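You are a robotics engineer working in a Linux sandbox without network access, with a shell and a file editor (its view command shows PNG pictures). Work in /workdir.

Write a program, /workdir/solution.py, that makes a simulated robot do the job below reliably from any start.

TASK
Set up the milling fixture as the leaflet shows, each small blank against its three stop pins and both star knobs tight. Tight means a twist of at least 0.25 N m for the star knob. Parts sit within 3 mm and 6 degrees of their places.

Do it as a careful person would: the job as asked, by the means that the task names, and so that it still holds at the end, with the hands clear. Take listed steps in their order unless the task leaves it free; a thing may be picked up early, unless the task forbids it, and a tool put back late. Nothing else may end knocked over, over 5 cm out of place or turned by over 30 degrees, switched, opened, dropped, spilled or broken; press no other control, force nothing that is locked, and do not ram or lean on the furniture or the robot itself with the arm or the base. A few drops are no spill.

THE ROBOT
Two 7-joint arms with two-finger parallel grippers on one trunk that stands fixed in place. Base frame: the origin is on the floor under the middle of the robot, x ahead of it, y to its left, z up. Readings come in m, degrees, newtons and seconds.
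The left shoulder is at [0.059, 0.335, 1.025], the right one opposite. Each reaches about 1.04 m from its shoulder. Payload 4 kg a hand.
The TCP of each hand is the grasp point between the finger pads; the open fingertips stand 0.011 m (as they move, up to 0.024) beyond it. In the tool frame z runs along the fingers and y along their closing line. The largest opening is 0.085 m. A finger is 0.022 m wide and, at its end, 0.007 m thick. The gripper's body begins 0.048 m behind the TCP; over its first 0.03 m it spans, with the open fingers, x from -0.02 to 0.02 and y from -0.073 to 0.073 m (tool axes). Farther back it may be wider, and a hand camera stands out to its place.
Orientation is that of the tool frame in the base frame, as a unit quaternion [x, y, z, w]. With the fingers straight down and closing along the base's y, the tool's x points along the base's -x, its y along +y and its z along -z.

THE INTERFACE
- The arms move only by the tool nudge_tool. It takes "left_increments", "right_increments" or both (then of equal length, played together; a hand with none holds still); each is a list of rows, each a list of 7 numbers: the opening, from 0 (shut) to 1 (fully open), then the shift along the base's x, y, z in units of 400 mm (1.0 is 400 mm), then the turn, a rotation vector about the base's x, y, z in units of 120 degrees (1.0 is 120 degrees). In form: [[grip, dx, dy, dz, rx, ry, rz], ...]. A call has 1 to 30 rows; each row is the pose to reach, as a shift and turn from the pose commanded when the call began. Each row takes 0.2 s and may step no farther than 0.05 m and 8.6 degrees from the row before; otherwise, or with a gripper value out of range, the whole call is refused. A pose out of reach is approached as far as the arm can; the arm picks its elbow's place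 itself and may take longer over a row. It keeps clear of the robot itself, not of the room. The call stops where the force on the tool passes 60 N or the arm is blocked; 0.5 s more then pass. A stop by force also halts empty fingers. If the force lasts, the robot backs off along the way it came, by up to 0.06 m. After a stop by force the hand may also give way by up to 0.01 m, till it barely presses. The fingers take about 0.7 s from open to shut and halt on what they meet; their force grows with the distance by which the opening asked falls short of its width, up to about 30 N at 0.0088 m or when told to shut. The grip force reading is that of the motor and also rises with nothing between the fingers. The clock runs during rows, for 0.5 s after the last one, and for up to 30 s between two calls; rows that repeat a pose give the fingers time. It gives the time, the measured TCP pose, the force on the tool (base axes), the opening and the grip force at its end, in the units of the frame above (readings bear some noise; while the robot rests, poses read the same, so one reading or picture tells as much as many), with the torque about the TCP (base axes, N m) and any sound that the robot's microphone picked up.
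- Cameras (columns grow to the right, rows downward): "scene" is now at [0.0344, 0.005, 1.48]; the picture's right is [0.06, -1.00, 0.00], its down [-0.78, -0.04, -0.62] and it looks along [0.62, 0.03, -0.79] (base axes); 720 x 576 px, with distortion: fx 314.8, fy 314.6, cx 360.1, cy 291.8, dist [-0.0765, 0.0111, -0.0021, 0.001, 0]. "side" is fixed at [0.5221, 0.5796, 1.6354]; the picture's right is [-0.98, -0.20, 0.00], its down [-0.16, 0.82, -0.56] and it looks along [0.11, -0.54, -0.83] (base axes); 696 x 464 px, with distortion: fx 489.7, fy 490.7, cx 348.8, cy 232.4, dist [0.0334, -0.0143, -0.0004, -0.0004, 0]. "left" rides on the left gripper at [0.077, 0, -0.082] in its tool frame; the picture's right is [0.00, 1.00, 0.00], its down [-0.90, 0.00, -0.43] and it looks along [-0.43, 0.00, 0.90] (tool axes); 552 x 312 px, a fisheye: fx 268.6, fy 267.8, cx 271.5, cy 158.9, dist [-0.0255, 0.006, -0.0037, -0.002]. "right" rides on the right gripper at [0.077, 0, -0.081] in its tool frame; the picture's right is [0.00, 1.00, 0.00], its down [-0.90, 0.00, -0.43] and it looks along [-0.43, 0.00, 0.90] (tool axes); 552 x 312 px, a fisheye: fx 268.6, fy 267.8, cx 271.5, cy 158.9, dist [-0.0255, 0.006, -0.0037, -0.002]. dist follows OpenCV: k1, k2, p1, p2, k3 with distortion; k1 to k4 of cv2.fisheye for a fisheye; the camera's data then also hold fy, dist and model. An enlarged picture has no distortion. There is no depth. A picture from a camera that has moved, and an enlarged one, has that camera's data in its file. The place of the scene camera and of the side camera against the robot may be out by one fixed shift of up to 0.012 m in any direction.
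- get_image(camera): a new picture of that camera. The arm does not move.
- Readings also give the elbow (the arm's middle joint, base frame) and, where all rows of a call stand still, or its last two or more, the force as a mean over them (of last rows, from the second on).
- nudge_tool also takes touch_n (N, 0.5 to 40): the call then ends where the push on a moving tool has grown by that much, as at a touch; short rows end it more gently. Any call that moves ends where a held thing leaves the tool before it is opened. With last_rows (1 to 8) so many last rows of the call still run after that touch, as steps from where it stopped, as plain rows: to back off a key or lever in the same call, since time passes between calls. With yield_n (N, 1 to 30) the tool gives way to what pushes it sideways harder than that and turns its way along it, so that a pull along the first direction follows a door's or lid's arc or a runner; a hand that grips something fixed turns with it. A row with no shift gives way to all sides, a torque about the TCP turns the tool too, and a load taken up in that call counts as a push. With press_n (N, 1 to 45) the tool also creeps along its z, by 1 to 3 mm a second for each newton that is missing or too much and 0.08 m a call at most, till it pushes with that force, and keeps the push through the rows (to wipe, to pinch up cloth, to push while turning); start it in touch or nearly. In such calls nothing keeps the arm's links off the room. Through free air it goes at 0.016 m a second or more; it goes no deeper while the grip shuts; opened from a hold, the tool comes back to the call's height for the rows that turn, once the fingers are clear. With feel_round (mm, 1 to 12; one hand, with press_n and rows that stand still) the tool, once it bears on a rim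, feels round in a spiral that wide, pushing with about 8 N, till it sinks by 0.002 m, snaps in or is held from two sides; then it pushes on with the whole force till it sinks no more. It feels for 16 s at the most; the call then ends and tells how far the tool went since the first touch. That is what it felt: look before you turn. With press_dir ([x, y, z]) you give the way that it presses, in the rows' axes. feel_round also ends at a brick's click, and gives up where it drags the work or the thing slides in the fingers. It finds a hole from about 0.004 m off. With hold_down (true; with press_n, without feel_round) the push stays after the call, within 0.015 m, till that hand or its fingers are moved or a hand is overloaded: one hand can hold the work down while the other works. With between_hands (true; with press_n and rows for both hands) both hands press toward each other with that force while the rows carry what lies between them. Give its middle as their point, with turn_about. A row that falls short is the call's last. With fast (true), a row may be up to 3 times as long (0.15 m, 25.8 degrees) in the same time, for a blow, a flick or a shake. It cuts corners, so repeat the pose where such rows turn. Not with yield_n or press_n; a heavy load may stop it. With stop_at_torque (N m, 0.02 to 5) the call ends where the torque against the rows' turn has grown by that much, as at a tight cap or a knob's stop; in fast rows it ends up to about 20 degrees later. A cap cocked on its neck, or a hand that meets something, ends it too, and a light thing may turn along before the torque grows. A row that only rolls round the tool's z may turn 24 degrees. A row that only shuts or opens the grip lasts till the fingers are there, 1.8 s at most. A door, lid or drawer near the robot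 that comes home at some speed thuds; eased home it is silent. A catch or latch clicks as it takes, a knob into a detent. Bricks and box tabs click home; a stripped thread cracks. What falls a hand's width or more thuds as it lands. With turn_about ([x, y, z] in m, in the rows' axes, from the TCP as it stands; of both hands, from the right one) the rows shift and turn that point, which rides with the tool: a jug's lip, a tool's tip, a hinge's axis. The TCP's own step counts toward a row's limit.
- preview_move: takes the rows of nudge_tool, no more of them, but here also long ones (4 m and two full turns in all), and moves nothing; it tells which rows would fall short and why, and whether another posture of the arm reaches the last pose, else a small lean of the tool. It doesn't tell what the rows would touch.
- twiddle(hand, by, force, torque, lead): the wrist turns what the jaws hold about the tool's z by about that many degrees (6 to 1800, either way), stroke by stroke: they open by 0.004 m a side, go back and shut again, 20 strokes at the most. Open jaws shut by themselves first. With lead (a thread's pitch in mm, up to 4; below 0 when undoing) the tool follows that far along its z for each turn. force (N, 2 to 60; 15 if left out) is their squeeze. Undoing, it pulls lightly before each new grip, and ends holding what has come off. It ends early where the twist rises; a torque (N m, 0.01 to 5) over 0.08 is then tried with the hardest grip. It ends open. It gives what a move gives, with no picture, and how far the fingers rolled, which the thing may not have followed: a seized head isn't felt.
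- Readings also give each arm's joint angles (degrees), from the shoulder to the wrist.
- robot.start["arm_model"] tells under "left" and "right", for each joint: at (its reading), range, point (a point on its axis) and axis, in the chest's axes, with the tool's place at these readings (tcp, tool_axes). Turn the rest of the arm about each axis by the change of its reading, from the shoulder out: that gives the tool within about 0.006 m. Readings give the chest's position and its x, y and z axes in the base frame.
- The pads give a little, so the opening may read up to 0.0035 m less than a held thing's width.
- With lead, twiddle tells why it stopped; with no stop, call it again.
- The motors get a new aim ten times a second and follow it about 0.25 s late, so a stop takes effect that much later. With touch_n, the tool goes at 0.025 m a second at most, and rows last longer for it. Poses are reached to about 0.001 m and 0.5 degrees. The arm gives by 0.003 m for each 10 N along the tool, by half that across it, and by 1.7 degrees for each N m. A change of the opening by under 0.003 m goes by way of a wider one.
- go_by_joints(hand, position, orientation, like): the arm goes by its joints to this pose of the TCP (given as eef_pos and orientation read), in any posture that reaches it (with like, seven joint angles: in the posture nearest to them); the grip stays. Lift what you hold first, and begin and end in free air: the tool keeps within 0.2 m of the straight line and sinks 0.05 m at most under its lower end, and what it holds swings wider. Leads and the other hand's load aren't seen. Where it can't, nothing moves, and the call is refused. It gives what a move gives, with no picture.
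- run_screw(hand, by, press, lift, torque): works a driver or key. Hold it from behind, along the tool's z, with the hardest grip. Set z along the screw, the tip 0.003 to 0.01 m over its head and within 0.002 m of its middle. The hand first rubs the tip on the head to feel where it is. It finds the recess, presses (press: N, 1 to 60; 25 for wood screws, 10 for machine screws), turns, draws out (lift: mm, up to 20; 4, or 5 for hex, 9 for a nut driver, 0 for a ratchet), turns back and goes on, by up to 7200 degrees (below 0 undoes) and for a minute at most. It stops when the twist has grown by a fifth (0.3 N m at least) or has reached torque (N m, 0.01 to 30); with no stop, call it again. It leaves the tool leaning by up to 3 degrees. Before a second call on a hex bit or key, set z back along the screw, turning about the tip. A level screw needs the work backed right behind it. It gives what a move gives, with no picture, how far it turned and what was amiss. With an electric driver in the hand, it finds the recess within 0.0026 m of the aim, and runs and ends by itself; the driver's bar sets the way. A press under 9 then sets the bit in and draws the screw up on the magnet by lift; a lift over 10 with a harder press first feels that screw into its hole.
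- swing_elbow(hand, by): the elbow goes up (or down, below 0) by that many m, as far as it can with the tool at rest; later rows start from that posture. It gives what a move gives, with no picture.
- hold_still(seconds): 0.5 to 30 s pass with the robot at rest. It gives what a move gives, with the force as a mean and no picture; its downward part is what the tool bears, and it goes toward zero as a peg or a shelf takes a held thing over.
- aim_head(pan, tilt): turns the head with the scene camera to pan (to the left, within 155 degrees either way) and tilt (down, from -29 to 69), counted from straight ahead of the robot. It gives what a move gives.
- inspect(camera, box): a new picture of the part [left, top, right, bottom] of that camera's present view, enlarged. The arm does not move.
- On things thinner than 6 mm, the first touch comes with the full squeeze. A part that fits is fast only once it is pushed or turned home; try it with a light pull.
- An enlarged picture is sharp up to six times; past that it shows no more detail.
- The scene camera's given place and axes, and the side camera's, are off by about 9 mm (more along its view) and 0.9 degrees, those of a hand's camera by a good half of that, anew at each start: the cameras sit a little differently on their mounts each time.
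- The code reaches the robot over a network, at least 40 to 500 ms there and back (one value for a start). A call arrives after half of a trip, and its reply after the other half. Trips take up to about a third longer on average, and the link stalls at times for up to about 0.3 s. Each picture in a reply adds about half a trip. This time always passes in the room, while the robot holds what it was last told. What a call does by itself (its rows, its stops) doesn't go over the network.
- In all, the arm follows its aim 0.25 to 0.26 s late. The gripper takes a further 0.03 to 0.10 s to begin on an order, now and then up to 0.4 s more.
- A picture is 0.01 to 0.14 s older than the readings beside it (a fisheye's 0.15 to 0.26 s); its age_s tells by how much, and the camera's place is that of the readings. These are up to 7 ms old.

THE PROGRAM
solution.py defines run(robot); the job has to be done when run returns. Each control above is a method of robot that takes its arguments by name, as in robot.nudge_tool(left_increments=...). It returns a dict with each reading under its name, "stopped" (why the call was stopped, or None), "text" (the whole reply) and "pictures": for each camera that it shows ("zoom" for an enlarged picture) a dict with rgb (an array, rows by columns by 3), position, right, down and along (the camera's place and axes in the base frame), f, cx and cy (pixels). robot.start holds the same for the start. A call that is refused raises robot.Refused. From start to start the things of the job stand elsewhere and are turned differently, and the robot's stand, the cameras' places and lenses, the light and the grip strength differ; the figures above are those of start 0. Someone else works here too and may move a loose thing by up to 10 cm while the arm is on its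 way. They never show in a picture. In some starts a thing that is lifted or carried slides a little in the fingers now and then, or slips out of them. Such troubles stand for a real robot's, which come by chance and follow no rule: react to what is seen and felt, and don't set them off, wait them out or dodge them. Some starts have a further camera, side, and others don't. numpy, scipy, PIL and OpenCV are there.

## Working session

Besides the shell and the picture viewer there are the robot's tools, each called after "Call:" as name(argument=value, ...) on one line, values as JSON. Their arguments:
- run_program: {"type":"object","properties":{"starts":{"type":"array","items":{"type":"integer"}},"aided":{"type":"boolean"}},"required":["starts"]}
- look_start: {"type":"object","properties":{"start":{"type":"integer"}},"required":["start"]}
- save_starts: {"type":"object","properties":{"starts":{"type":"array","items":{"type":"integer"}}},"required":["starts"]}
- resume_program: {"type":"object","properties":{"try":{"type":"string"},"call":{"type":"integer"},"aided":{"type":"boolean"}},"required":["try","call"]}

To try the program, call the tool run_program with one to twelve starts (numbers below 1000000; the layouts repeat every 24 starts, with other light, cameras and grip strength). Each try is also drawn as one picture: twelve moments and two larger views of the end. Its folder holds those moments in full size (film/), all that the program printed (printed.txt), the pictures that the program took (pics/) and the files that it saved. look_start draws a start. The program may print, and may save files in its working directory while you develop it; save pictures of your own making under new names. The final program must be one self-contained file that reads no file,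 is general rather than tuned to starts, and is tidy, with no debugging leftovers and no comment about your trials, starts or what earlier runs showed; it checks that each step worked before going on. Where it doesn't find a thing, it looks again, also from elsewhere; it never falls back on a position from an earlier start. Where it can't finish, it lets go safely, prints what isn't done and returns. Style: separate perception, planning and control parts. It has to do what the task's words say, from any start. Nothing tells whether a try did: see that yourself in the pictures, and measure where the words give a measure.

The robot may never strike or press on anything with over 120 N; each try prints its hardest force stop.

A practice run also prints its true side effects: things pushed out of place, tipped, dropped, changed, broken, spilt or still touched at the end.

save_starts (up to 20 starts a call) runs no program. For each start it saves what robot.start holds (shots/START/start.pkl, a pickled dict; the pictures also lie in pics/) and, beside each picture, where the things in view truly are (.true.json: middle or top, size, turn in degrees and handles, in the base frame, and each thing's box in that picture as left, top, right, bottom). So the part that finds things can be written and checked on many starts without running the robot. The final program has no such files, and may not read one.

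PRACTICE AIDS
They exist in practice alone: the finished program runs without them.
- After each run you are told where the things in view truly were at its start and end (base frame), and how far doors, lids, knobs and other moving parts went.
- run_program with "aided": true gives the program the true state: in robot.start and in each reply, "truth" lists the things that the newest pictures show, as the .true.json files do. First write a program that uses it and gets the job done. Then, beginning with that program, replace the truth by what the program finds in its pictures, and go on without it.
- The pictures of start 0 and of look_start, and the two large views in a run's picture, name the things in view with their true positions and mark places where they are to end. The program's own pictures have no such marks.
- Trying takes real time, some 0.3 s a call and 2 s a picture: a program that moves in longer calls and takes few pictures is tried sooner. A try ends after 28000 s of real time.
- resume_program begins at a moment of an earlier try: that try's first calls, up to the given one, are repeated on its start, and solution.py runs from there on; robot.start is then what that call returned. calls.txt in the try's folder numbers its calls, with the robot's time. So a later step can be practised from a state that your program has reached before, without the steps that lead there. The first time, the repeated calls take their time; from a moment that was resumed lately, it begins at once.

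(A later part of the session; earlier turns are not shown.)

```bash
cd /workdir; cat src/e_job.py
```

```text
# ======================================================================================================
# The job
# ======================================================================================================

SEARCH_AREA = (450, -350), (1000, 400), 765     # corners and rough height of where a fixture can be worked on
SNUG = 0.7                      # the pins have play, so a blank is pushed this far past its first touch


class Job:
    def __init__(self, robot):
        self.arms = {side: Arm(robot, side) for side in SHOULDERS}
        self.cameras = Cameras(robot)
        self.hands = {}
        self.plate = None
        self.views = []             # the scene camera's latest pictures of the bench
        self.loose = []             # what stands round the fixture
        self.fallen = []            # a part that lies where it fell
        self.fitted = []            # parts that felt right in their places, but have not been seen there yet
        self.placed = []            # parts that have been seen in their places
        self.emptied = []           # parts that a hand has gone for, at the places where they stood

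    def obstacles(self):
        return fixture_things(self.plate) + self.loose + self.fitted + self.placed + list(map(bounds, self.fallen))

    def stock(self, kind):
        return [thing for thing in self.loose if thing.kind is kind]

    def park(self, side):
        if not self.arms[side].is_parked:
            self.hands[side].travel(PARKED[side], self.obstacles())
            self.arms[side].straighten()

    def use(self, side):
        """The hand on this side, with the other one out of its way."""
        self.park('left' if side == 'right' else 'right')
        return self.hands[side]

    # ---- Getting ready ---------------------------------------------------------------------------------

    def turn_hands_round(self):
        """Brings the hand cameras to the far side, where they look down on a leaning hand's work."""
        for side, arm in self.arms.items():
            for _ in range(3):
                unwound = leaning(np.copysign(90, inward(side) * arm.read('joint angles')[-1]), 0)
                arm.move(shift(*(origin(arm.pose) + origin(PARKED[side])) / 2) @ unwound, PARKED[side])
                arm.straighten()
                if arm.is_parked:
                    break
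            else:
                raise Trouble(f'the {side} hand could not be turned round')

    def sight_plate(self):
        """The plate's rough pose and a sighting of its rings by the scene camera."""
        for pan, down in ((0, 50), (15, 45), (-15, 55), (0, 40)):
            plate = find_plate(self.cameras.scene(*SEARCH_AREA), *SEARCH_AREA)
            sighting = plate is not None and sight_rings('scene', self.cameras.scene(*plate_area(plate)), plate)
            if sighting:
                return plate, sighting
            self.cameras.turn_head(pan, down)
        raise Trouble('the fixture plate was not found')

    def measure_plate(self):
        """Finds the plate, and calibrates all cameras on its rings."""
        plate, from_afar = self.sight_plate()
        sightings = []
        for side, arm in self.arms.items():
            for higher in (0, 25, 50):
                new = []
                for pose in calibration_poses(side, plate):
                    arm.move(raised(pose, higher), rest=3)
                    new.append(sight_rings(side, self.cameras.hand(arm, origin(plate), 115), plate))
                new = list(filter(None, new))
                result = calibrate_hands(sightings + new, plate) if len(new) >= 4 else None
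                if result:
                    break
            arm.move(PARKED[side])
            arm.straighten()
            if not result:
                raise Trouble(f'the {side} camera could not measure the plate')
            sightings += new
            plate, mounts = result
            self.cameras.mounts.update(mounts)
        self.plate = plate
        self.hands = {side: Hand(arm, self.cameras, plate) for side, arm in self.arms.items()}
        self.cameras.mounts['scene'] = calibrate_fixed_camera(from_afar, plate)

    # ---- Looking ---------------------------------------------------------------------------------------

    def take_stock(self, goals=()):
        """With both hands out of the way, sees what is on the bench and which of the goals are filled."""
        for side in self.arms:
            with contextlib.suppress(Trouble):
                self.park(side)
        low, high = work_area(self.plate)
        middle, bench = self.plate[1, 3], self.plate[2, 3] - PLATE_THICKNESS
        self.views = [self.cameras.scene(low, (high[0], middle + 70), bench),
                      self.cameras.scene((low[0], middle - 70), high, bench)]
        self.fallen = []
        self.loose = [thing for thing in Survey(self.views, self.plate).things if not thing.is_among(self.emptied)]
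        if goals:
            view = self.cameras.scene(*plate_area(raised(self.plate, goals[0].pose[2, 3] - self.plate[2, 3])))
            for goal in goals:
                self.note(goal, find_at(view, goal))

    def note(self, goal, part):
        """Records the part that was seen at a goal, as placed or as still to be put right."""
        if part:
            offset, rotation = difference(goal.pose, part.pose)
            true = np.linalg.norm(offset) < 3.5 and (goal.kind.period != 180 or abs(rotation[2]) < 4)
            if true and (goal in self.fitted or goal.kind in (CLAMP, WASHER)):
                self.placed.append(goal)
            elif not goal.kind.shank:
                self.loose.append(part)
        self.fitted = without(goal, self.fitted)

    def view_from(self, side, pose, target, radius):
        """A hand camera's picture from this tool pose, or from as near to it as the arm gets."""
        hand = self.use(side)
        with contextlib.suppress(Trouble):
            hand.travel(pose, self.obstacles(), OPEN_TO_LOOK)
        return self.cameras.hand(hand.arm, target, radius)

    def close_views(self, point, radius):
        """Pictures of a point from several sides by a hand's camera; none if no hand reaches."""
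        side, poses = plan_close_look(point, self.obstacles()) or (None, [])
        return (self.view_from(side, pose, point, radius) for pose in poses)

    def overviews(self):
        """Pictures of the whole bench from above, by the hands' cameras."""
        return (self.view_from(side, pose, target, 230)
                for side in self.arms for pose, target in overview_poses(side, self.plate))

    def search_goals(self, goals):
        """Looks from near by for parts at their goals."""
        for goal in goals:
            if not goal.is_among(self.loose):
                parts = (find_at(view, goal) for view in self.close_views(origin(goal.pose), 70))
                self.note(goal, next(filter(None, parts), None))

    def search_bench(self):
        """Looks from above for things that the scene camera has missed."""
        self.emptied = []
        self.loose += [thing for thing in Survey(list(self.overviews()), self.plate).things
                       if not thing.is_among(self.loose)]

    def search_fallen(self, kind):
        """Looks for a part that lies in any way, first from afar and then from above."""
        best, least = None, 0.42
        for view in itertools.chain(self.views, self.overviews()):
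            for spot in spot_fallen(view, kind, self.plate, self.obstacles())[:2]:
                part, misfit = locate_fallen(list(self.close_views(spot, 60 + kind.height / 2)), kind, spot,
                                             self.obstacles())
                if misfit < 0.33:
                    return part
                if misfit < least:
                    best, least = part, misfit
        return best

    def search_washer(self):
        """Looks for a washer that lies flat round the tray or on the way from there to the studs."""
        low, high = self.plate[:2, 3] - [260, 165], self.plate[:2, 3] + [110, 165]
        view = self.cameras.scene(low, high, self.plate[2, 3])
        self.loose += filter(None, [find_flat(view, WASHER, low, high, self.obstacles())])

    # ---- Working ---------------------------------------------------------------------------------------

    def open(self, goals):
        return [goal for goal in goals if goal not in self.placed]

    def do_step(self, goals):
        """One step of the leaflet: fits its parts, checks them by sight and makes good what went wrong."""
        for _ in range(14):
            try:
                self.advance(self.open(goals))
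            except Trouble as trouble:
                print(f'Trying again, as {trouble}.')
                self.empty_hands()
            self.take_stock(self.open(goals))
            if not self.open(goals):
                return
        raise Trouble(f'a {goals[0].kind.name} could not be fitted')

    def empty_hands(self):
        for hand in self.hands.values():
            if hand.held and hand.taken_from is not None:
                self.emptied = [part for part in self.emptied if distance_to(part, origin(hand.taken_from)) > 0]
                hand.put_back(self.obstacles())
            if hand.held:
                hand.release()

    def advance(self, goals):
        """Fits parts at the goals, or else does what makes a part ready to be taken."""
        kind = goals[0].kind

        def lacking():
            return len(self.stock(kind)) < len(self.open(goals))

        if lacking() and kind is WASHER:
            self.search_washer()
        if lacking() and not kind.shank:
            self.search_goals(goals)
        if lacking() and kind.shank and len(self.stock(RACK)) < 2:
            self.search_bench()
        if lacking() and kind in AS_FALLEN:
            part = self.search_fallen(AS_FALLEN[kind])
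            if part and stands_in(part, self.free_holes(goals)):
                filled = [goal for goal in goals if goal.is_among([part])]
                self.placed += filled
                self.loose += [] if filled else [part]
            elif part and self.rescue(part, goals):
                return
        if lacking() and not kind.shank and not self.stock(kind):
            self.search_bench()
        for goal in self.open(goals):
            there = [part for part in self.stock(kind) if goal.is_among([part])]
            transfer = plan_transfer(there or self.stock(kind), goal, self.obstacles())
            if transfer:
                self.fit(transfer, goal)
        if self.open(goals) and not self.fitted:
            self.drag_clear(self.open(goals)[0])

    def fit(self, transfer, goal):
        """Takes a part, brings it to its goal and seats it."""
        method = {BLANK: self.seat_blank, KNOB: self.screw_on}.get(goal.kind, self.put_in)
        method(self.use(transfer.side), transfer, goal)
        self.fitted.append(goal)

    def take(self, hand, transfer):
        if transfer.part.kind is not BLANK:
            self.emptied.append(transfer.part)
        hand.grip(transfer, self.obstacles())
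        self.loose.remove(transfer.part)

    def put_in(self, hand, transfer, goal):
        """Puts a peg into its hole, or a clamp or a washer over its stud."""
        self.take(hand, transfer)
        hand.bring(transfer.target, self.obstacles())
        if goal.kind is WASHER:
            with contextlib.suppress(NotSeen):
                hand.hover(transfer.target)
        hand.insert(transfer.target[2, 3] - 0.3, slack=2.0 if goal.kind is WASHER else 5.5)
        hand.release()

    def seat_blank(self, hand, transfer, goal):
        """Lays a blank on its buttons and slides it against its pins, by sight."""
        toward = toward_pins(goal, self.plate)
        clear, near, snug = (shift(*amount * toward) @ transfer.target for amount in (-2.5, -0.8, SNUG))
        if goal.is_among([transfer.part]):
            # Gripped off its middle, the blank is drawn away from its pins and cannot lever them out.
            self.take(hand, replace(transfer, grip=shift(*-1.2 * toward @ transfer.part.pose[:3, :3]) @ transfer.grip))
        else:
            self.take(hand, transfer)
            hand.bring(clear, self.obstacles())
            hand.hover(clear, reach=7.0)
            if hand.lower(clear[2, 3] - 1.2, (4.0, 6.0)) > 10:
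                raise Trouble('the small blank did not come down on its buttons')
            hand.taken_from = None
        for pose in (near, snug, snug):
            hand.slide(pose)
        hand.release()
        if np.abs(press_on_pins(Thing(BLANK, hand.look(Thing(BLANK, snug), 3.0)), self.plate) - SNUG).max() > 0.7:
            raise Trouble('the small blank does not lie snug against its pins')

    def screw_on(self, hand, transfer, goal):
        """Sets a knob on its stud, unless it is there, and screws it tight."""
        self.take(hand, transfer)
        if not goal.is_among([transfer.part]):
            hand.bring(transfer.target, self.obstacles())
            if abs(hand.lower(goal.pose[2, 3]) - KNOB.entry) > 2.5:
                raise Trouble('the star knob does not bear squarely on its stud')
        hand.screw_down(goal.pose)
        hand.release()

    def drag_clear(self, goal):
        """Slides a part away from whatever keeps the fingers from gripping it."""
        transfer = not goal.kind.shank and plan_drag(self.stock(goal.kind), goal, self.obstacles())
        if not transfer:
            raise Trouble(f'no {goal.kind.name} lies where it can be taken')
        self.use(transfer.side).drag(transfer, self.obstacles())

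    def free_holes(self, goals):
        """The empty holes, at the goals and in the racks, that can take a peg."""
        holes = holes_in(self.stock(RACK)) + [goal.pose for goal in goals] if goals[0].kind.shank else []
        return [hole for hole in holes if floor_under(origin(hole), self.obstacles()) < hole[2, 3] + 2]

    def rescue(self, part, goals):
        """Brings a fallen part a step nearer to standing as it should. False if no hand can get at it."""
        obstacles, holes = self.obstacles(), self.free_holes(goals)
        self.fallen = [part]
        transfer = plan_rescue(part, holes, self.plate, obstacles)
        if transfer is None:
            transfer = plan_sweep(part, self.plate, obstacles)
            if transfer:
                self.use(transfer.side).sweep(transfer, self.obstacles())
            return transfer is not None
        hand, part = self.use(transfer.side), Thing(part.kind, transfer.target)
        hand.grip(transfer, self.obstacles())
        hand.bring(part.pose, obstacles)
        if stands_in(part, holes, HIGHEST_RELEASE):
            hand.insert(part.pose[2, 3], slack=2.5)
            self.fitted = [goal for goal in goals if goal.is_among([part])]
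        else:
            hand.lower(part.pose[2, 3])
        hand.release()
        self.emptied = []
        return True

    def report(self, trouble):
        missing = [(len(step) - sum(part.kind is step[0].kind for part in self.placed), step[0].kind.name)
                   for step in leaflet_steps(np.eye(4))]
        print(f'Stopped, as {trouble}. Not fitted:', ', '.join(f'{count} x {name}' for count, name in missing if count))


def run(robot):
    job = Job(robot)
    try:
        job.turn_hands_round()
        job.measure_plate()
        job.take_stock()
        for goals in leaflet_steps(job.plate):
            job.do_step(goals)
        print('The fixture is set up.')
    except Trouble as trouble:
        job.report(trouble)
```

```bash
cd /workdir; cat src/d_control.py; cat dev/wrap.py dev/resume.py
```

```text
# ======================================================================================================
# Control: the arms and the cameras
# ======================================================================================================

class Arm:
    """One arm, moved by absolute poses. The robot takes increments, so its aim is tracked here."""

    def __init__(self, robot, side):
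        self.robot, self.side = robot, side
        self.reading = robot.start
        self.aim = self.pose
        self.opening = FULL_OPENING

    def read(self, name):
        return np.array(self.reading[f'{self.side}_{name}'], float)

    @property
    def pose(self):
        pose = shift(*self.read('eef_pos') * 1000)
        pose[:3, :3] = Rotation.from_quat(self.read('orientation')).as_matrix()
        return pose

    @property
    def width(self):
        return float(self.read('gripper_width')) * 1000

    @property
    def force(self):
        return self.read('mean force' if f'{self.side}_mean force' in self.reading else 'force')

    @property
    def is_parked(self):
        return np.linalg.norm(difference(self.pose, PARKED[self.side]), axis=1).max() < 20

    def twist_about(self, point):
        """The torque on the tool, in N m, about the upright line through a point."""
        lever = (origin(self.pose) - point) / 1000
        return self.read('wrist_torque')[2] + np.cross(lever, self.force)[2]

    def move(self, *waypoints, opening=None, step=35.0, rest=1, **options):
        """Goes through the waypoints on straight lines. Returns False if something stopped it."""
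        if opening is not None:
            self.opening = opening
        poses = [self.aim]
        for waypoint in waypoints:
            start = poses[-1]
            offset, rotation = difference(start, waypoint)
            count = int(np.ceil(max(np.linalg.norm(offset) / step, np.linalg.norm(rotation) / 8.2) - 1e-3))
            poses += [blend(start, waypoint, (k + 1) / count) for k in range(count)]
        poses = poses[1:] + poses[-1:] * rest
        return all(self.play(poses[first:first + 30], options) for first in range(0, len(poses), 30))

    def settle(self, pose, within=0.7):
        """Makes up for what the arm is still off a nearby pose."""
        for _ in range(3):
            offset, rotation = difference(self.pose, pose)
            if np.abs(offset).max() < within and np.abs(rotation).max() < 1.0:
                break
            self.move(shift(*0.8 * offset) @ turn_about(origin(self.aim), 0.5 * rotation) @ self.aim, step=10.0)
            if np.linalg.norm(self.force) > 3:
                break

    def swing_to(self, pose):
        """Goes by the joints to a pose high in free air, into the posture that is most like the parked one."""
        try:
            self.reading = self.robot.go_by_joints(
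                hand=self.side, position=(origin(pose) / 1000).tolist(), like=PARKED_JOINTS,
                orientation=Rotation.from_matrix(pose[:3, :3]).as_quat().tolist())
        except self.robot.Refused:
            with contextlib.suppress(self.robot.Refused):
                self.reading = self.robot.swing_elbow(hand=self.side, by=0.2)
        self.aim = self.pose

    def straighten(self):
        """At the parking place, brings a drifted elbow back up and out of the scene camera's view."""
        if np.abs(self.read('joint angles') - PARKED_JOINTS).max() > 15:
            self.swing_to(PARKED[self.side])

    def play(self, poses, options):
        rows = []
        for pose in poses:
            offset, rotation = difference(self.aim, pose)
            rows.append([self.opening / FULL_OPENING, *(offset / 400).tolist(), *(rotation / 120).tolist()])
        try:
            self.reading = self.robot.nudge_tool(**{f'{self.side}_increments': rows}, **options)
        except self.robot.Refused as refusal:
            raise Trouble(f'a move of the {self.side} hand was refused') from refusal
        if self.reading['stopped'] or 'out of reach' in self.reading['text']:
            self.aim = self.pose
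            return False
        offset, rotation = difference(poses[-1], self.pose)
        if np.linalg.norm(self.force) > 2.5 or np.allclose(poses, self.aim):
            self.aim = poses[-1]
        elif np.abs(offset).max() > 3.5 or np.abs(rotation).max() > 1.5:
            self.aim = self.pose
        else:
            self.aim = blend(poses[-1], self.pose, 0.15)
        return True


class Cameras:
    """Takes enlarged pictures and corrects their poses by what is known of each camera's mount."""

    def __init__(self, robot):
        self.robot = robot
        self.lenses = dict(robot.start['pictures'])
        self.mounts = {name: np.eye(4) for name in self.lenses}

    def turn_head(self, pan, down):
        self.robot.aim_head(pan=pan, tilt=down)
        self.lenses['scene'] = self.robot.get_image(camera='scene')['pictures']['scene']

    def enlarge(self, name, directions):
        """A picture of the box that holds these directions, given in the camera's frame."""
        lens = self.lenses[name]
        matrix = np.array([[lens['f'], 0, lens['cx']], [0, lens.get('fy', lens['f']), lens['cy']], [0, 0, 1]])
        model = cv2.fisheye if lens.get('model') == 'fisheye' else cv2
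        pixels = model.projectPoints(np.array(directions, float).reshape(1, -1, 3), np.zeros(3), np.zeros(3),
                                     matrix, np.array(lens.get('dist', np.zeros(4)), float))[0].reshape(-1, 2)
        size = np.array(lens['rgb'].shape[1::-1])
        low = pixels.min(axis=0).clip(0, size - 40)
        high = pixels.max(axis=0).clip(low + 40, size)
        reply = self.robot.inspect(camera=name, box=[int(value) for value in (*low, *high)])
        return View(reply['pictures']['zoom'], self.mounts[name])

    def scene(self, low, high, z):
        """The scene camera's picture of a level rectangle."""
        corners = [(x, y, z) for x in (low[0], high[0]) for y in (low[1], high[1])]
        camera = View(self.lenses['scene'], self.mounts['scene']).pose
        return self.enlarge('scene', apply(inverse(camera), corners))

    def hand(self, arm, target, radius):
        """A hand camera's picture of a ball round the target, with the fingers marked as hiding."""
        offset = apply(inverse(arm.pose), target) - CAMERA_ON_TOOL
        right = np.array([0.0, 1.0, 0.0])
        middle = np.array([right, np.cross(CAMERA_AXIS, right), CAMERA_AXIS]) @ offset
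        fingers = [apply(arm.pose, [(x, *corner) for corner in block for x in (low, high)])
                   for block, low, high in gripper_blocks(round(arm.width))[:11]]
        return self.enlarge(arm.side, middle + circle(radius, 0, 16)).hiding(fingers, 3)


class Hand:
    """What one arm and its camera can do with a part."""

    def __init__(self, arm, cameras, plate):
        self.arm, self.cameras, self.plate = arm, cameras, plate
        self.held = None            # the part between the fingers, with its pose in the tool frame
        self.taken_from = None      # the pose at which that part lay

    @property
    def held_pose(self):
        return self.arm.pose @ self.held.pose

    def check_hold(self):
        if self.held and self.arm.width < 4:
            name, self.held = self.held.kind.name, None
            raise Trouble(f'a {name} slipped out of the fingers')

    def travel(self, pose, obstacles, opening=None):
        """Goes over the obstacles to a pose in free air."""
        arm = self.arm
        points = gripper_points(round(max(arm.width, opening or 0)))[::3]
        if self.held:
            points = np.r_[points, self.held.points(self.held.kind.shank)]
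        for _ in range(3):
            arrived = arm.move(*plan_path(arm.aim, pose, points, obstacles), opening=opening, rest=2)
            self.check_hold()
            if arrived or np.linalg.norm(difference(arm.pose, pose)[0]) < 5:
                return
            if 'out of reach' in arm.reading['text']:
                arm.move(raised(arm.aim, FREE_AIR - arm.aim[2, 3]))
                if arm.pose[2, 3] > FREE_AIR - 40:
                    arm.swing_to(raised(pose, FREE_AIR - 40 - pose[2, 3]))
            elif 'left the tool' not in arm.reading['text']:
                break
        raise Trouble(f'the {arm.side} hand was stopped on its way')

    def look(self, thing, reach):
        """Where a thing stands, within reach of where it is expected."""
        kind = thing.kind
        middle = apply(thing.pose, [0, 0, kind.height / 2])
        if kind in (BLANK, WASHER) and thing.pose[2, 3] > self.plate[2, 3]:
            view = registered(self.cameras.hand(self.arm, middle, 72 + reach), self.plate)
            pose, support = locate(view, Thing(BLANK_ON_PLATE if kind is BLANK else kind, thing.pose), reach)
        else:
            pose, support = locate(self.cameras.hand(self.arm, middle, kind.length / 2 + reach + 12), thing, reach)
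        if support < 0.55:
            raise NotSeen(f'the {kind.name} is not where it should be')
        return pose

    def grip(self, transfer, obstacles):
        """Shuts the fingers on a part, after a last look at one that stands."""
        arm, part = self.arm, transfer.part
        above = part.kind.height + 15
        self.travel(raised(part.pose @ transfer.grip, above), obstacles, transfer.opening)
        if tilt(part.pose) < 0.1 and part.kind.hull is not None:
            part.pose = self.look(part, 7.0)
        tool = part.pose @ transfer.grip
        arm.move(raised(tool, above - 8), tool, step=5.0, touch_n=5.0)
        if arm.pose[2, 3] > tool[2, 3] + 3:
            raise Trouble(f'the fingers met something beside the {part.kind.name}')
        arm.settle(tool)
        arm.move(opening=0.0, rest=3)
        held = inverse(transfer.grip)
        held[[0, 2], 3] = (inverse(arm.pose) @ part.pose)[[0, 2], 3]
        self.held, self.taken_from = Thing(part.kind, held), None
        if abs(arm.width - transfer.width) > 3.5:
            raise Trouble(f'the fingers missed the {part.kind.name}')

    def bring(self, target, obstacles):
        """Lifts the held part and carries it to just over where it enters its place."""
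        arm, kind = self.arm, self.held.kind
        if self.taken_from is None:
            self.taken_from = self.held_pose
        arm.move(raised(arm.aim, kind.shank + 8), step=6.0)
        self.check_hold()
        entry = raised(target, kind.entry + 3) @ inverse(self.held.pose)
        self.travel(raised(entry, 9), obstacles)
        if arm.move(entry, step=4.5, touch_n=4.0):
            arm.settle(entry)
        self.check_hold()

    def lower(self, height, pushes=(5.0,)):
        """Lowers the held part to a height, with each push in turn if it sticks. Returns how far it is short."""
        for push in pushes:
            self.arm.move(raised(self.arm.aim, height - self.held_pose[2, 3]), step=2.5, rest=2, touch_n=push)
            self.check_hold()
            short = self.held_pose[2, 3] - height
            if short < 1.5:
                break
        return short

    def insert(self, height, slack):
        """Lowers the held part into its hole or over its stud, feeling round if it bears on the rim."""
        short = self.lower(height, (5.0, 7.0))
        if short > slack:
            self.arm.move(rest=2, press_n=9.0, press_dir=[0, 0, -1], feel_round=5)
            self.arm.aim = self.arm.pose
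        if short > 1.5 and self.lower(height, (10.0, 12.0)) > slack:
            raise Trouble(f'the {self.held.kind.name} did not go home')

    def slide(self, pose, reach=3.0):
        """Looks how the held part lies in the fingers and slides it to this pose, its weight on what is under it."""
        arm = self.arm
        level = shift(*origin(self.held_pose)[:2], pose[2, 3]) @ turn(z=heading(self.held_pose))
        self.held.pose = inverse(arm.pose) @ self.look(Thing(self.held.kind, level), reach)
        for _ in range(5):
            offset, rotation = difference(self.held_pose, pose)
            if np.abs(offset[:2]).max() < 0.35 and abs(rotation[2]) < 0.35:
                break
            step = shift(*0.8 * offset[:2], np.clip(0.15 * arm.force[2], -0.3, 0.3))
            arm.move(step @ turn_about(origin(pose), (0, 0, 0.8 * rotation[2])) @ arm.aim, step=1.0, rest=3)
            self.check_hold()
            if np.linalg.norm(arm.force[:2]) > 5:
                break

    def hover(self, pose, reach=3.0):
        """Brings the held part, by sight and at its present height, exactly over this pose."""
        self.slide(raised(pose, self.held_pose[2, 3] - pose[2, 3]), reach)

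    def release(self):
        """Opens the fingers a little and draws them up clear of the part."""
        arm, kind = self.arm, self.held.kind
        self.held = None
        arm.move(opening=min(arm.width + LEAST_PLAY, FULL_OPENING), rest=3)
        arm.move(raised(arm.aim, kind.height + 15), step=12.0, rest=2)

    def put_back(self, obstacles):
        """Sets the held part down, if possible where it came from."""
        with contextlib.suppress(Trouble):
            self.bring(self.taken_from, obstacles)
        if self.held:
            with contextlib.suppress(Trouble):
                self.lower(self.taken_from[2, 3], (4.0, 6.0))

    def drag(self, transfer, obstacles):
        """Presses the fingertips on a part and slides it over the bench."""
        arm, part = self.arm, transfer.part
        self.travel(raised(part.pose @ transfer.grip, 30), obstacles, transfer.opening)
        tool = self.look(part, 7.0) @ transfer.grip
        arm.move(raised(tool, 20), tool, step=5.0, touch_n=4.0)
        press = {'press_n': 8.0, 'press_dir': [0, 0, -1]}
        arm.move(rest=5, **press)
        arm.move(shift(*difference(part.pose, transfer.target)[0]) @ arm.aim, step=4.0, rest=2, **press)
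        arm.move(raised(arm.aim, 30), step=10.0)

    def sweep(self, transfer, obstacles):
        """Pushes a part along with the shut fingers, gently."""
        arm, tool = self.arm, transfer.part.pose @ transfer.grip
        self.travel(raised(tool, 30), obstacles, transfer.opening)
        arm.move(raised(tool, 20), tool, step=5.0, touch_n=4.0)
        arm.move(transfer.target @ transfer.grip, step=4.0, touch_n=3.0)
        arm.move(raised(arm.aim, 30), step=10.0)

    def regrip(self, *waypoints):
        """Opens the fingers round the held knob, goes through the waypoints and shuts them again."""
        arm = self.arm
        arm.move(opening=KNOB.width + 9, rest=2)
        arm.move(*waypoints)
        if arm.pose[2, 3] < waypoints[-1][2, 3] - 2:        # pressing lowers the robot's own aim
            arm.aim = raised(arm.aim, arm.pose[2, 3] - arm.aim[2, 3])
            arm.move(waypoints[-1])
        arm.move(opening=0.0, rest=2)
        self.check_hold()

    def screw_down(self, place):
        """Turns the held knob, which bears on its stud, down to its place and tight, a lobe each stroke."""
        arm = self.arm
        axis = origin(place)
        seated = shift(*axis - origin(self.held_pose)) @ arm.pose
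        height, angle = self.held_pose[2, 3] - axis[2], 0.0
        relief = np.zeros(2)        # how far the hand has given way to the stud's push from the side
        twists = []                 # read after each short turn, since the knob began to bear
        self.taken_from = None

        def arc(end):
            angles = np.linspace(angle, end, int(abs(end - angle) / 8.1) + 2)[1:]
            return [shift(*relief, height) @ turn_about(axis, (0, 0, value)) @ seated for value in angles]

        for stroke in range(90):
            if angle < -30:
                self.regrip(*arc(angle + KNOB.period))
                angle += KNOB.period
            height = max(1.0, height - THREAD_PITCH * KNOB.period / 360)
            if twists:
                stopped = not arm.move(*arc(angle - 7), rest=3)
            else:
                press = {'press_n': 3.0, 'press_dir': [0, 0, -1]} if stroke < 3 and height > 1 else {}
                stopped = not arm.move(*arc(-KNOB.period / 2), rest=2, stop_at_torque=0.35, **press)
                relief += 0.15 * arm.force[:2]
            angle = wrap(heading(arm.pose) - heading(seated))
            twists.append(max(arm.twist_about(axis), 0.15 * stopped))
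            if is_tight(twists):
                return
            if max(twists[-3:]) < 0.1 and max(twists) < TIGHT:
                twists = []
        raise Trouble('the star knob did not come tight')


def is_tight(twists):
    """Whether two of the twists were well over what is asked; less so if weak fingers keep slipping round."""
    margin = 1.6 if len(twists) < 28 else 1.15
    return sum(twist > margin * TIGHT for twist in twists) >= 2




# ---------------- development harness (not part of the final program) ----------------
import pickle as _pk, time as _time, traceback as _tb, sys as _sys
np.set_printoptions(precision=1, suppress=True, linewidth=200)
_LOG = []; _VIEWS = []; _FILE = [None]; _N = [0]
def _p(*a):
    if _FILE[0] is None: _FILE[0] = open('trace.txt', 'w')
    print(*a, file=_FILE[0], flush=True)
def _fmt(x):
    if isinstance(x, np.ndarray) and x.shape == (4, 4):
        return f'<{x[0,3]:.1f} {x[1,3]:.1f} {x[2,3]:.1f} h{heading(x):.1f} t{np.degrees(np.arccos(min(1,abs(x[2,2])))):.1f}>'
    if isinstance(x, Thing): return x.kind.name + _fmt(x.pose)
    if isinstance(x, Kind): return x.name
    if isinstance(x, View): return f'view{getattr(x, "_id", "")}'
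    if isinstance(x, Arm): return x.side
    if isinstance(x, (float, np.floating)): return f'{x:.2f}'
    if isinstance(x, (tuple, list)): return '(' + ', '.join(map(_fmt, x[:8])) + (' ...%d' % len(x) if len(x) > 8 else '') + ')' if len(x) < 5 and (isinstance(x, tuple) or not any(isinstance(t, Thing) for t in x)) else f'[{len(x)}]'
    if isinstance(x, dict): return str({k: _fmt(v) for k, v in x.items()})
    if isinstance(x, np.ndarray): return str(x) if x.size < 7 else f'arr{x.shape}'
    if hasattr(x, '__dataclass_fields__'): return type(x).__name__ + '(' + ', '.join(_fmt(getattr(x, k)) for k in x.__dataclass_fields__) + ')'
    return repr(x) if isinstance(x, (int, str, bool, type(None), np.bool_, np.integer)) else ''
def _trace(owner, name):
    f = owner.get(name) if isinstance(owner, dict) else getattr(owner, name, None)
    if f is None: return
    def g(*a, **k):
        t = _time.process_time()
        if not isinstance(owner, dict): _p('>>', name, *[_fmt(x) for x in a[1:]])
        try: r = f(*a, **k)
        except Trouble as e:
            _p('!!', name, type(e).__name__, e); raise
        if isinstance(owner, dict) or r is not None: _p('  =', name, *[_fmt(x) for x in a], '->', _fmt(r), f'{_time.process_time()-t:.1f}s')
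        return r
    if isinstance(owner, dict): owner[name] = g
    else: setattr(owner, name, g)
class _Robot:
    def __init__(s, r): s._r = r; s.start = r.start; s.Refused = r.Refused; s._truth = {}
    def __getattr__(s, name):
        f = getattr(s._r, name)
        def g(**k):
            _inject(k); r = f(**k); _N[0] += 1
            if 't' in r and name != 'aim_head':
                h = k.get('hand') or ('left' if 'left_increments' in k else 'right' if 'right_increments' in k else s._h); s._h = h
                rows = k.get(h + '_increments', [[0]*7]); o = {a: b for a, b in k.items() if 'increments' not in a and name != 'go_by_joints'}
                T = shift(*np.array(r[h+'_eef_pos'])*1000); T[:3,:3] = Rotation.from_quat(r[h+'_orientation']).as_matrix()
                extra = [l for l in r['text'].split('\n') if not l.startswith(('left_', 'right_', 'chest', 'head', 't:')) and 'joints allow' not in l]
                _p(f'{_N[0]} t{r["t"]} {h[0]} {"" if name=="nudge_tool" else name} n{len(rows)} g{rows[-1][0]*85:.0f} d{np.array(rows[-1][1:4])*400}', o or '', _fmt(T), 'F', np.array(r.get(h+'_mean force', r[h+'_force'])), 'T', r[h+'_wrist_torque'], f'w{r[h+"_gripper_width"]*1000:.1f}/{r[h+"_gripper_force"]:.0f}', ('q %s' % [int(v) for v in r[h+'_joint angles']]) if len(rows) > 12 or name != 'nudge_tool' else '', ('STOP ' + r['stopped'].split(': ', 1)[-1].replace('the force on the tool changed by as much as was asked', 'touch').split('; the commanded')[0]) if r['stopped'] else '', [l for l in extra if l != r['stopped']] or '')
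            for i, t in enumerate(r.get('truth') or []):
                key = (t['name'], tuple(t['centre']), t.get('tilt'))
                if not any(k[0] == key[0] and np.abs(np.subtract(k[1], key[1])).max() < (0.0005 if 'blank' in k[0] and k[1][2] > .78 else 0.0015) and abs((k[2] or 0) - (key[2] or 0)) < 2 for k in s._truth):
                    s._truth[key] = 1
                    _p('      truth', t['name'], t['centre'], 'yaw', t.get('yaw'), 'tilt', t.get('tilt'), {a: b for a, b in t.items() if a not in ('name', 'centre', 'yaw', 'tilt', 'size', 'foot_top_z', 'box')} or '')
            if name == 'inspect': _LOG.append(r['pictures']['zoom'])
            return r
        return g
def _install():
    enlarge = Cameras.enlarge
    def e(s, *a):
        v = enlarge(s, *a); v._id = len(_VIEWS); _VIEWS.append((_LOG[-1], v.pose, v.hidden, a[0], _N[0])); return v
    Cameras.enlarge = e
    for n in _FUNCS: _trace(globals(), n)
    for c in _CLASSES:
        c = globals().get(c)
        for n in list(vars(c)) if c else []:
            if callable(vars(c)[n]) and not n.startswith('_') and n not in _QUIET and not isinstance(vars(c)[n], staticmethod): _trace(c, n)
    init = Survey.__init__
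    def si(s, *a, **k):
        loc = globals()['locate']; globals()['locate'] = _locate0
        try: init(s, *a, **k)
        finally: globals()['locate'] = loc
        _p('  survey', _fmt(a[0]), ' '.join(_fmt(t) for t in s.things if t.kind not in (PIN, BUTTON, RIB)), sum(t.kind is BUTTON for t in s.things), sum(t.kind is PIN for t in s.things))
    Survey.__init__ = si
    fr = sight_rings
    def fr2(*a):
        loc = globals()['locate']; globals()['locate'] = _locate0
        try: return fr(*a)
        finally: globals()['locate'] = loc
    globals()['sight_rings'] = fr2
    ff = find_flat
    def ff2(*a):
        loc = globals()['locate']; globals()['locate'] = _locate0
        try: return ff(*a)
        finally: globals()['locate'] = loc
    globals()['find_flat'] = ff2
    rg = registered
    def rg2(*a):
        loc = globals()['locate']; globals()['locate'] = _locate0
        try: v = rg(*a); _p('  = registered', (origin(v.pose) - origin(a[0].pose))[:2]); return v
        finally: globals()['locate'] = loc
    globals()['registered'] = rg2
    ji = Job.__init__
    def j(s, *a): ji(s, *a); _JOB.append(s)
    Job.__init__ = j
    def snap(name):
        f = getattr(Job, name)
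        def g(s, *a):
            _SNAP[_N[0]] = dict(loose=_pack(s.loose), placed=_pack(s.placed), fitted=_pack(s.fitted)); _p('## snapshot', _N[0], len(s.placed), len(s.fitted))
            if name == 'fit' and _DROP.get(a[1].kind):
                _ARM[0] = a[0].side if _DROP[a[1].kind].pop(0) else None
            return f(s, *a)
        setattr(Job, name, g)
    snap('fit'); snap('advance')
    hv = Cameras.hand
    def h(s, arm, *a):
        v = hv(s, arm, *a); _VIEWS[v._id] = _VIEWS[v._id][:2] + (v.hidden,) + _VIEWS[v._id][3:]; hd = _JOB[0].hands[arm.side].held if _JOB[0].hands else None
        _TOOLS[v._id] = (arm.pose, arm.width, hd and _pack([hd])[0]); return v
    Cameras.hand = h
_SNAP = {}; _TOOLS = {}; _DROP = {}; _ARM = [None]; _RNG = np.random.default_rng()
def _inject(k):
    if not _ARM[0] or 'touch_n' in k: return
    h = _JOB[0].hands[_ARM[0]]; rows = k.get(_ARM[0] + '_increments')
    if h.held and rows and len(rows) > 6 and np.linalg.norm(rows[-1][1:3]) > 0.1:
        i = _RNG.integers(0, len(rows) - 2); _ARM[0] = None; _p('## DROP row', i, 'of', len(rows))
        rows += [list(rows[-1]) for _ in range(min(3, 30 - len(rows)))]
        for r in rows[i:i + 3]: r[0] = (h.arm.width + 12) / 85
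        rows += [[0.0] + rows[-1][1:]] * min(3, 30 - len(rows))
def _pack(things): return [(t.kind.name, t.kind.length, t.kind.width, t.kind.height, t.pose.copy()) for t in things]
def _unpack(items):
    known = {k.name: k for k in list(globals().values())[::-1] if isinstance(k, Kind)}
    return [Thing(known.get(n) or Kind(n, l, w, h, 1), p) for n, l, w, h, p in items]
def _restore(robot, state):
    robot.start = {**robot.start, 'pictures': {n: {**p, 'rgb': np.zeros(p['rgb'], np.uint8)} for n, p in state['lenses'].items()}}
    job = Job(robot); job.plate = state['plate']; job.cameras.mounts = state['mounts']; job.hands = {s: Hand(a, job.cameras, job.plate) for s, a in job.arms.items()}; _N[0] = state['call']
    job.loose = _unpack(state['loose']); job.steps = leaflet_steps(job.plate)
    same = lambda items: [g for s in job.steps for g in s if any(np.allclose(g.pose, t.pose) for t in _unpack(items))]
    job.placed = same(state['placed']); job.fitted = same(state.get('fitted', []))
    for a in job.arms.values(): a.opening = 0.0 if a.read('gripper_force') > 10 else min(85.0, a.width)
    return job
_JOB = []; _locate0 = locate
_FUNCS = ['locate', 'calibrate_hands', 'plan_drag', 'spot_fallen', 'locate_fallen', 'settled', 'plan_rescue', 'find_flat', 'plan_sweep', 'press_on_pins']
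_CLASSES = ['Job', 'Hand']; _QUIET = ['regrip', 'obstacles', 'look', 'stock', 'use', 'open', 'note', 'close_views', 'view_from', 'overviews', 'sight_plate', 'release', 'check_hold', 'park', 'travel', 'rise']
_run0 = run
def run(robot):
    _install(); t0 = _time.time()
    try: globals().get('_main', _run0)(_Robot(robot))
    except Exception as e: print('CRASH', repr(e)[:100]); _p(_tb.format_exc())
    finally:
        j = _JOB[0] if _JOB else None
        _pk.dump(dict(views=[({**p, 'rgb': cv2.imencode('.png', p['rgb'])[1]}, pose, np.packbits(h), n, c) for p, pose, h, n, c in _VIEWS], plate=j and j.plate, mounts=j and j.cameras.mounts, snap=_SNAP, tools=_TOOLS, lenses=j and {n: {**p, 'rgb': p['rgb'].shape} for n, p in j.cameras.lenses.items()}), open('log.pkl', 'wb'))
        print(f'real {_time.time()-t0:.0f}s cpu {_time.process_time():.0f}s')
"""resume.py RUN:CALL ... [body.py] : builds solution.py that restores the job's state (snapshot just after, else before CALL) and runs body (job, robot in scope)"""
import sys,pickle,base64,os,textwrap,re
from off import load
S={}; body="for goals in job.steps:\n    if job.open(goals): job.do_step(goals)\n"
for a in sys.argv[1:]:
    if a.endswith('.py'): body=open(a).read(); continue
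    r,call=a.split(':'); call=int(call); d='/workdir/runs/'+r; L=load(d)
    k=min([c for c in L['snap'] if call<=c<=call+3] or [max(c for c in L['snap'] if c<=call)])
    t=float(re.search(rf'^{call} t(\S+)',open(d+'/trace.txt').read(),re.M)[1])
    S[t]=dict(plate=L['plate'],mounts=L['mounts'],lenses=L['lenses'],call=call,**L['snap'][k])
open('/tmp/extra.py','w').write(f"def _main(robot):\n    S = _pk.loads(__import__('base64').b64decode({base64.b64encode(pickle.dumps(S))!r}))\n    job = _restore(robot, S[min(S, key=lambda t: abs(t - robot.start['t']))])\n"+textwrap.indent(body,'    '))
os.system('/workdir/dev/build.sh /tmp/extra.py')
```

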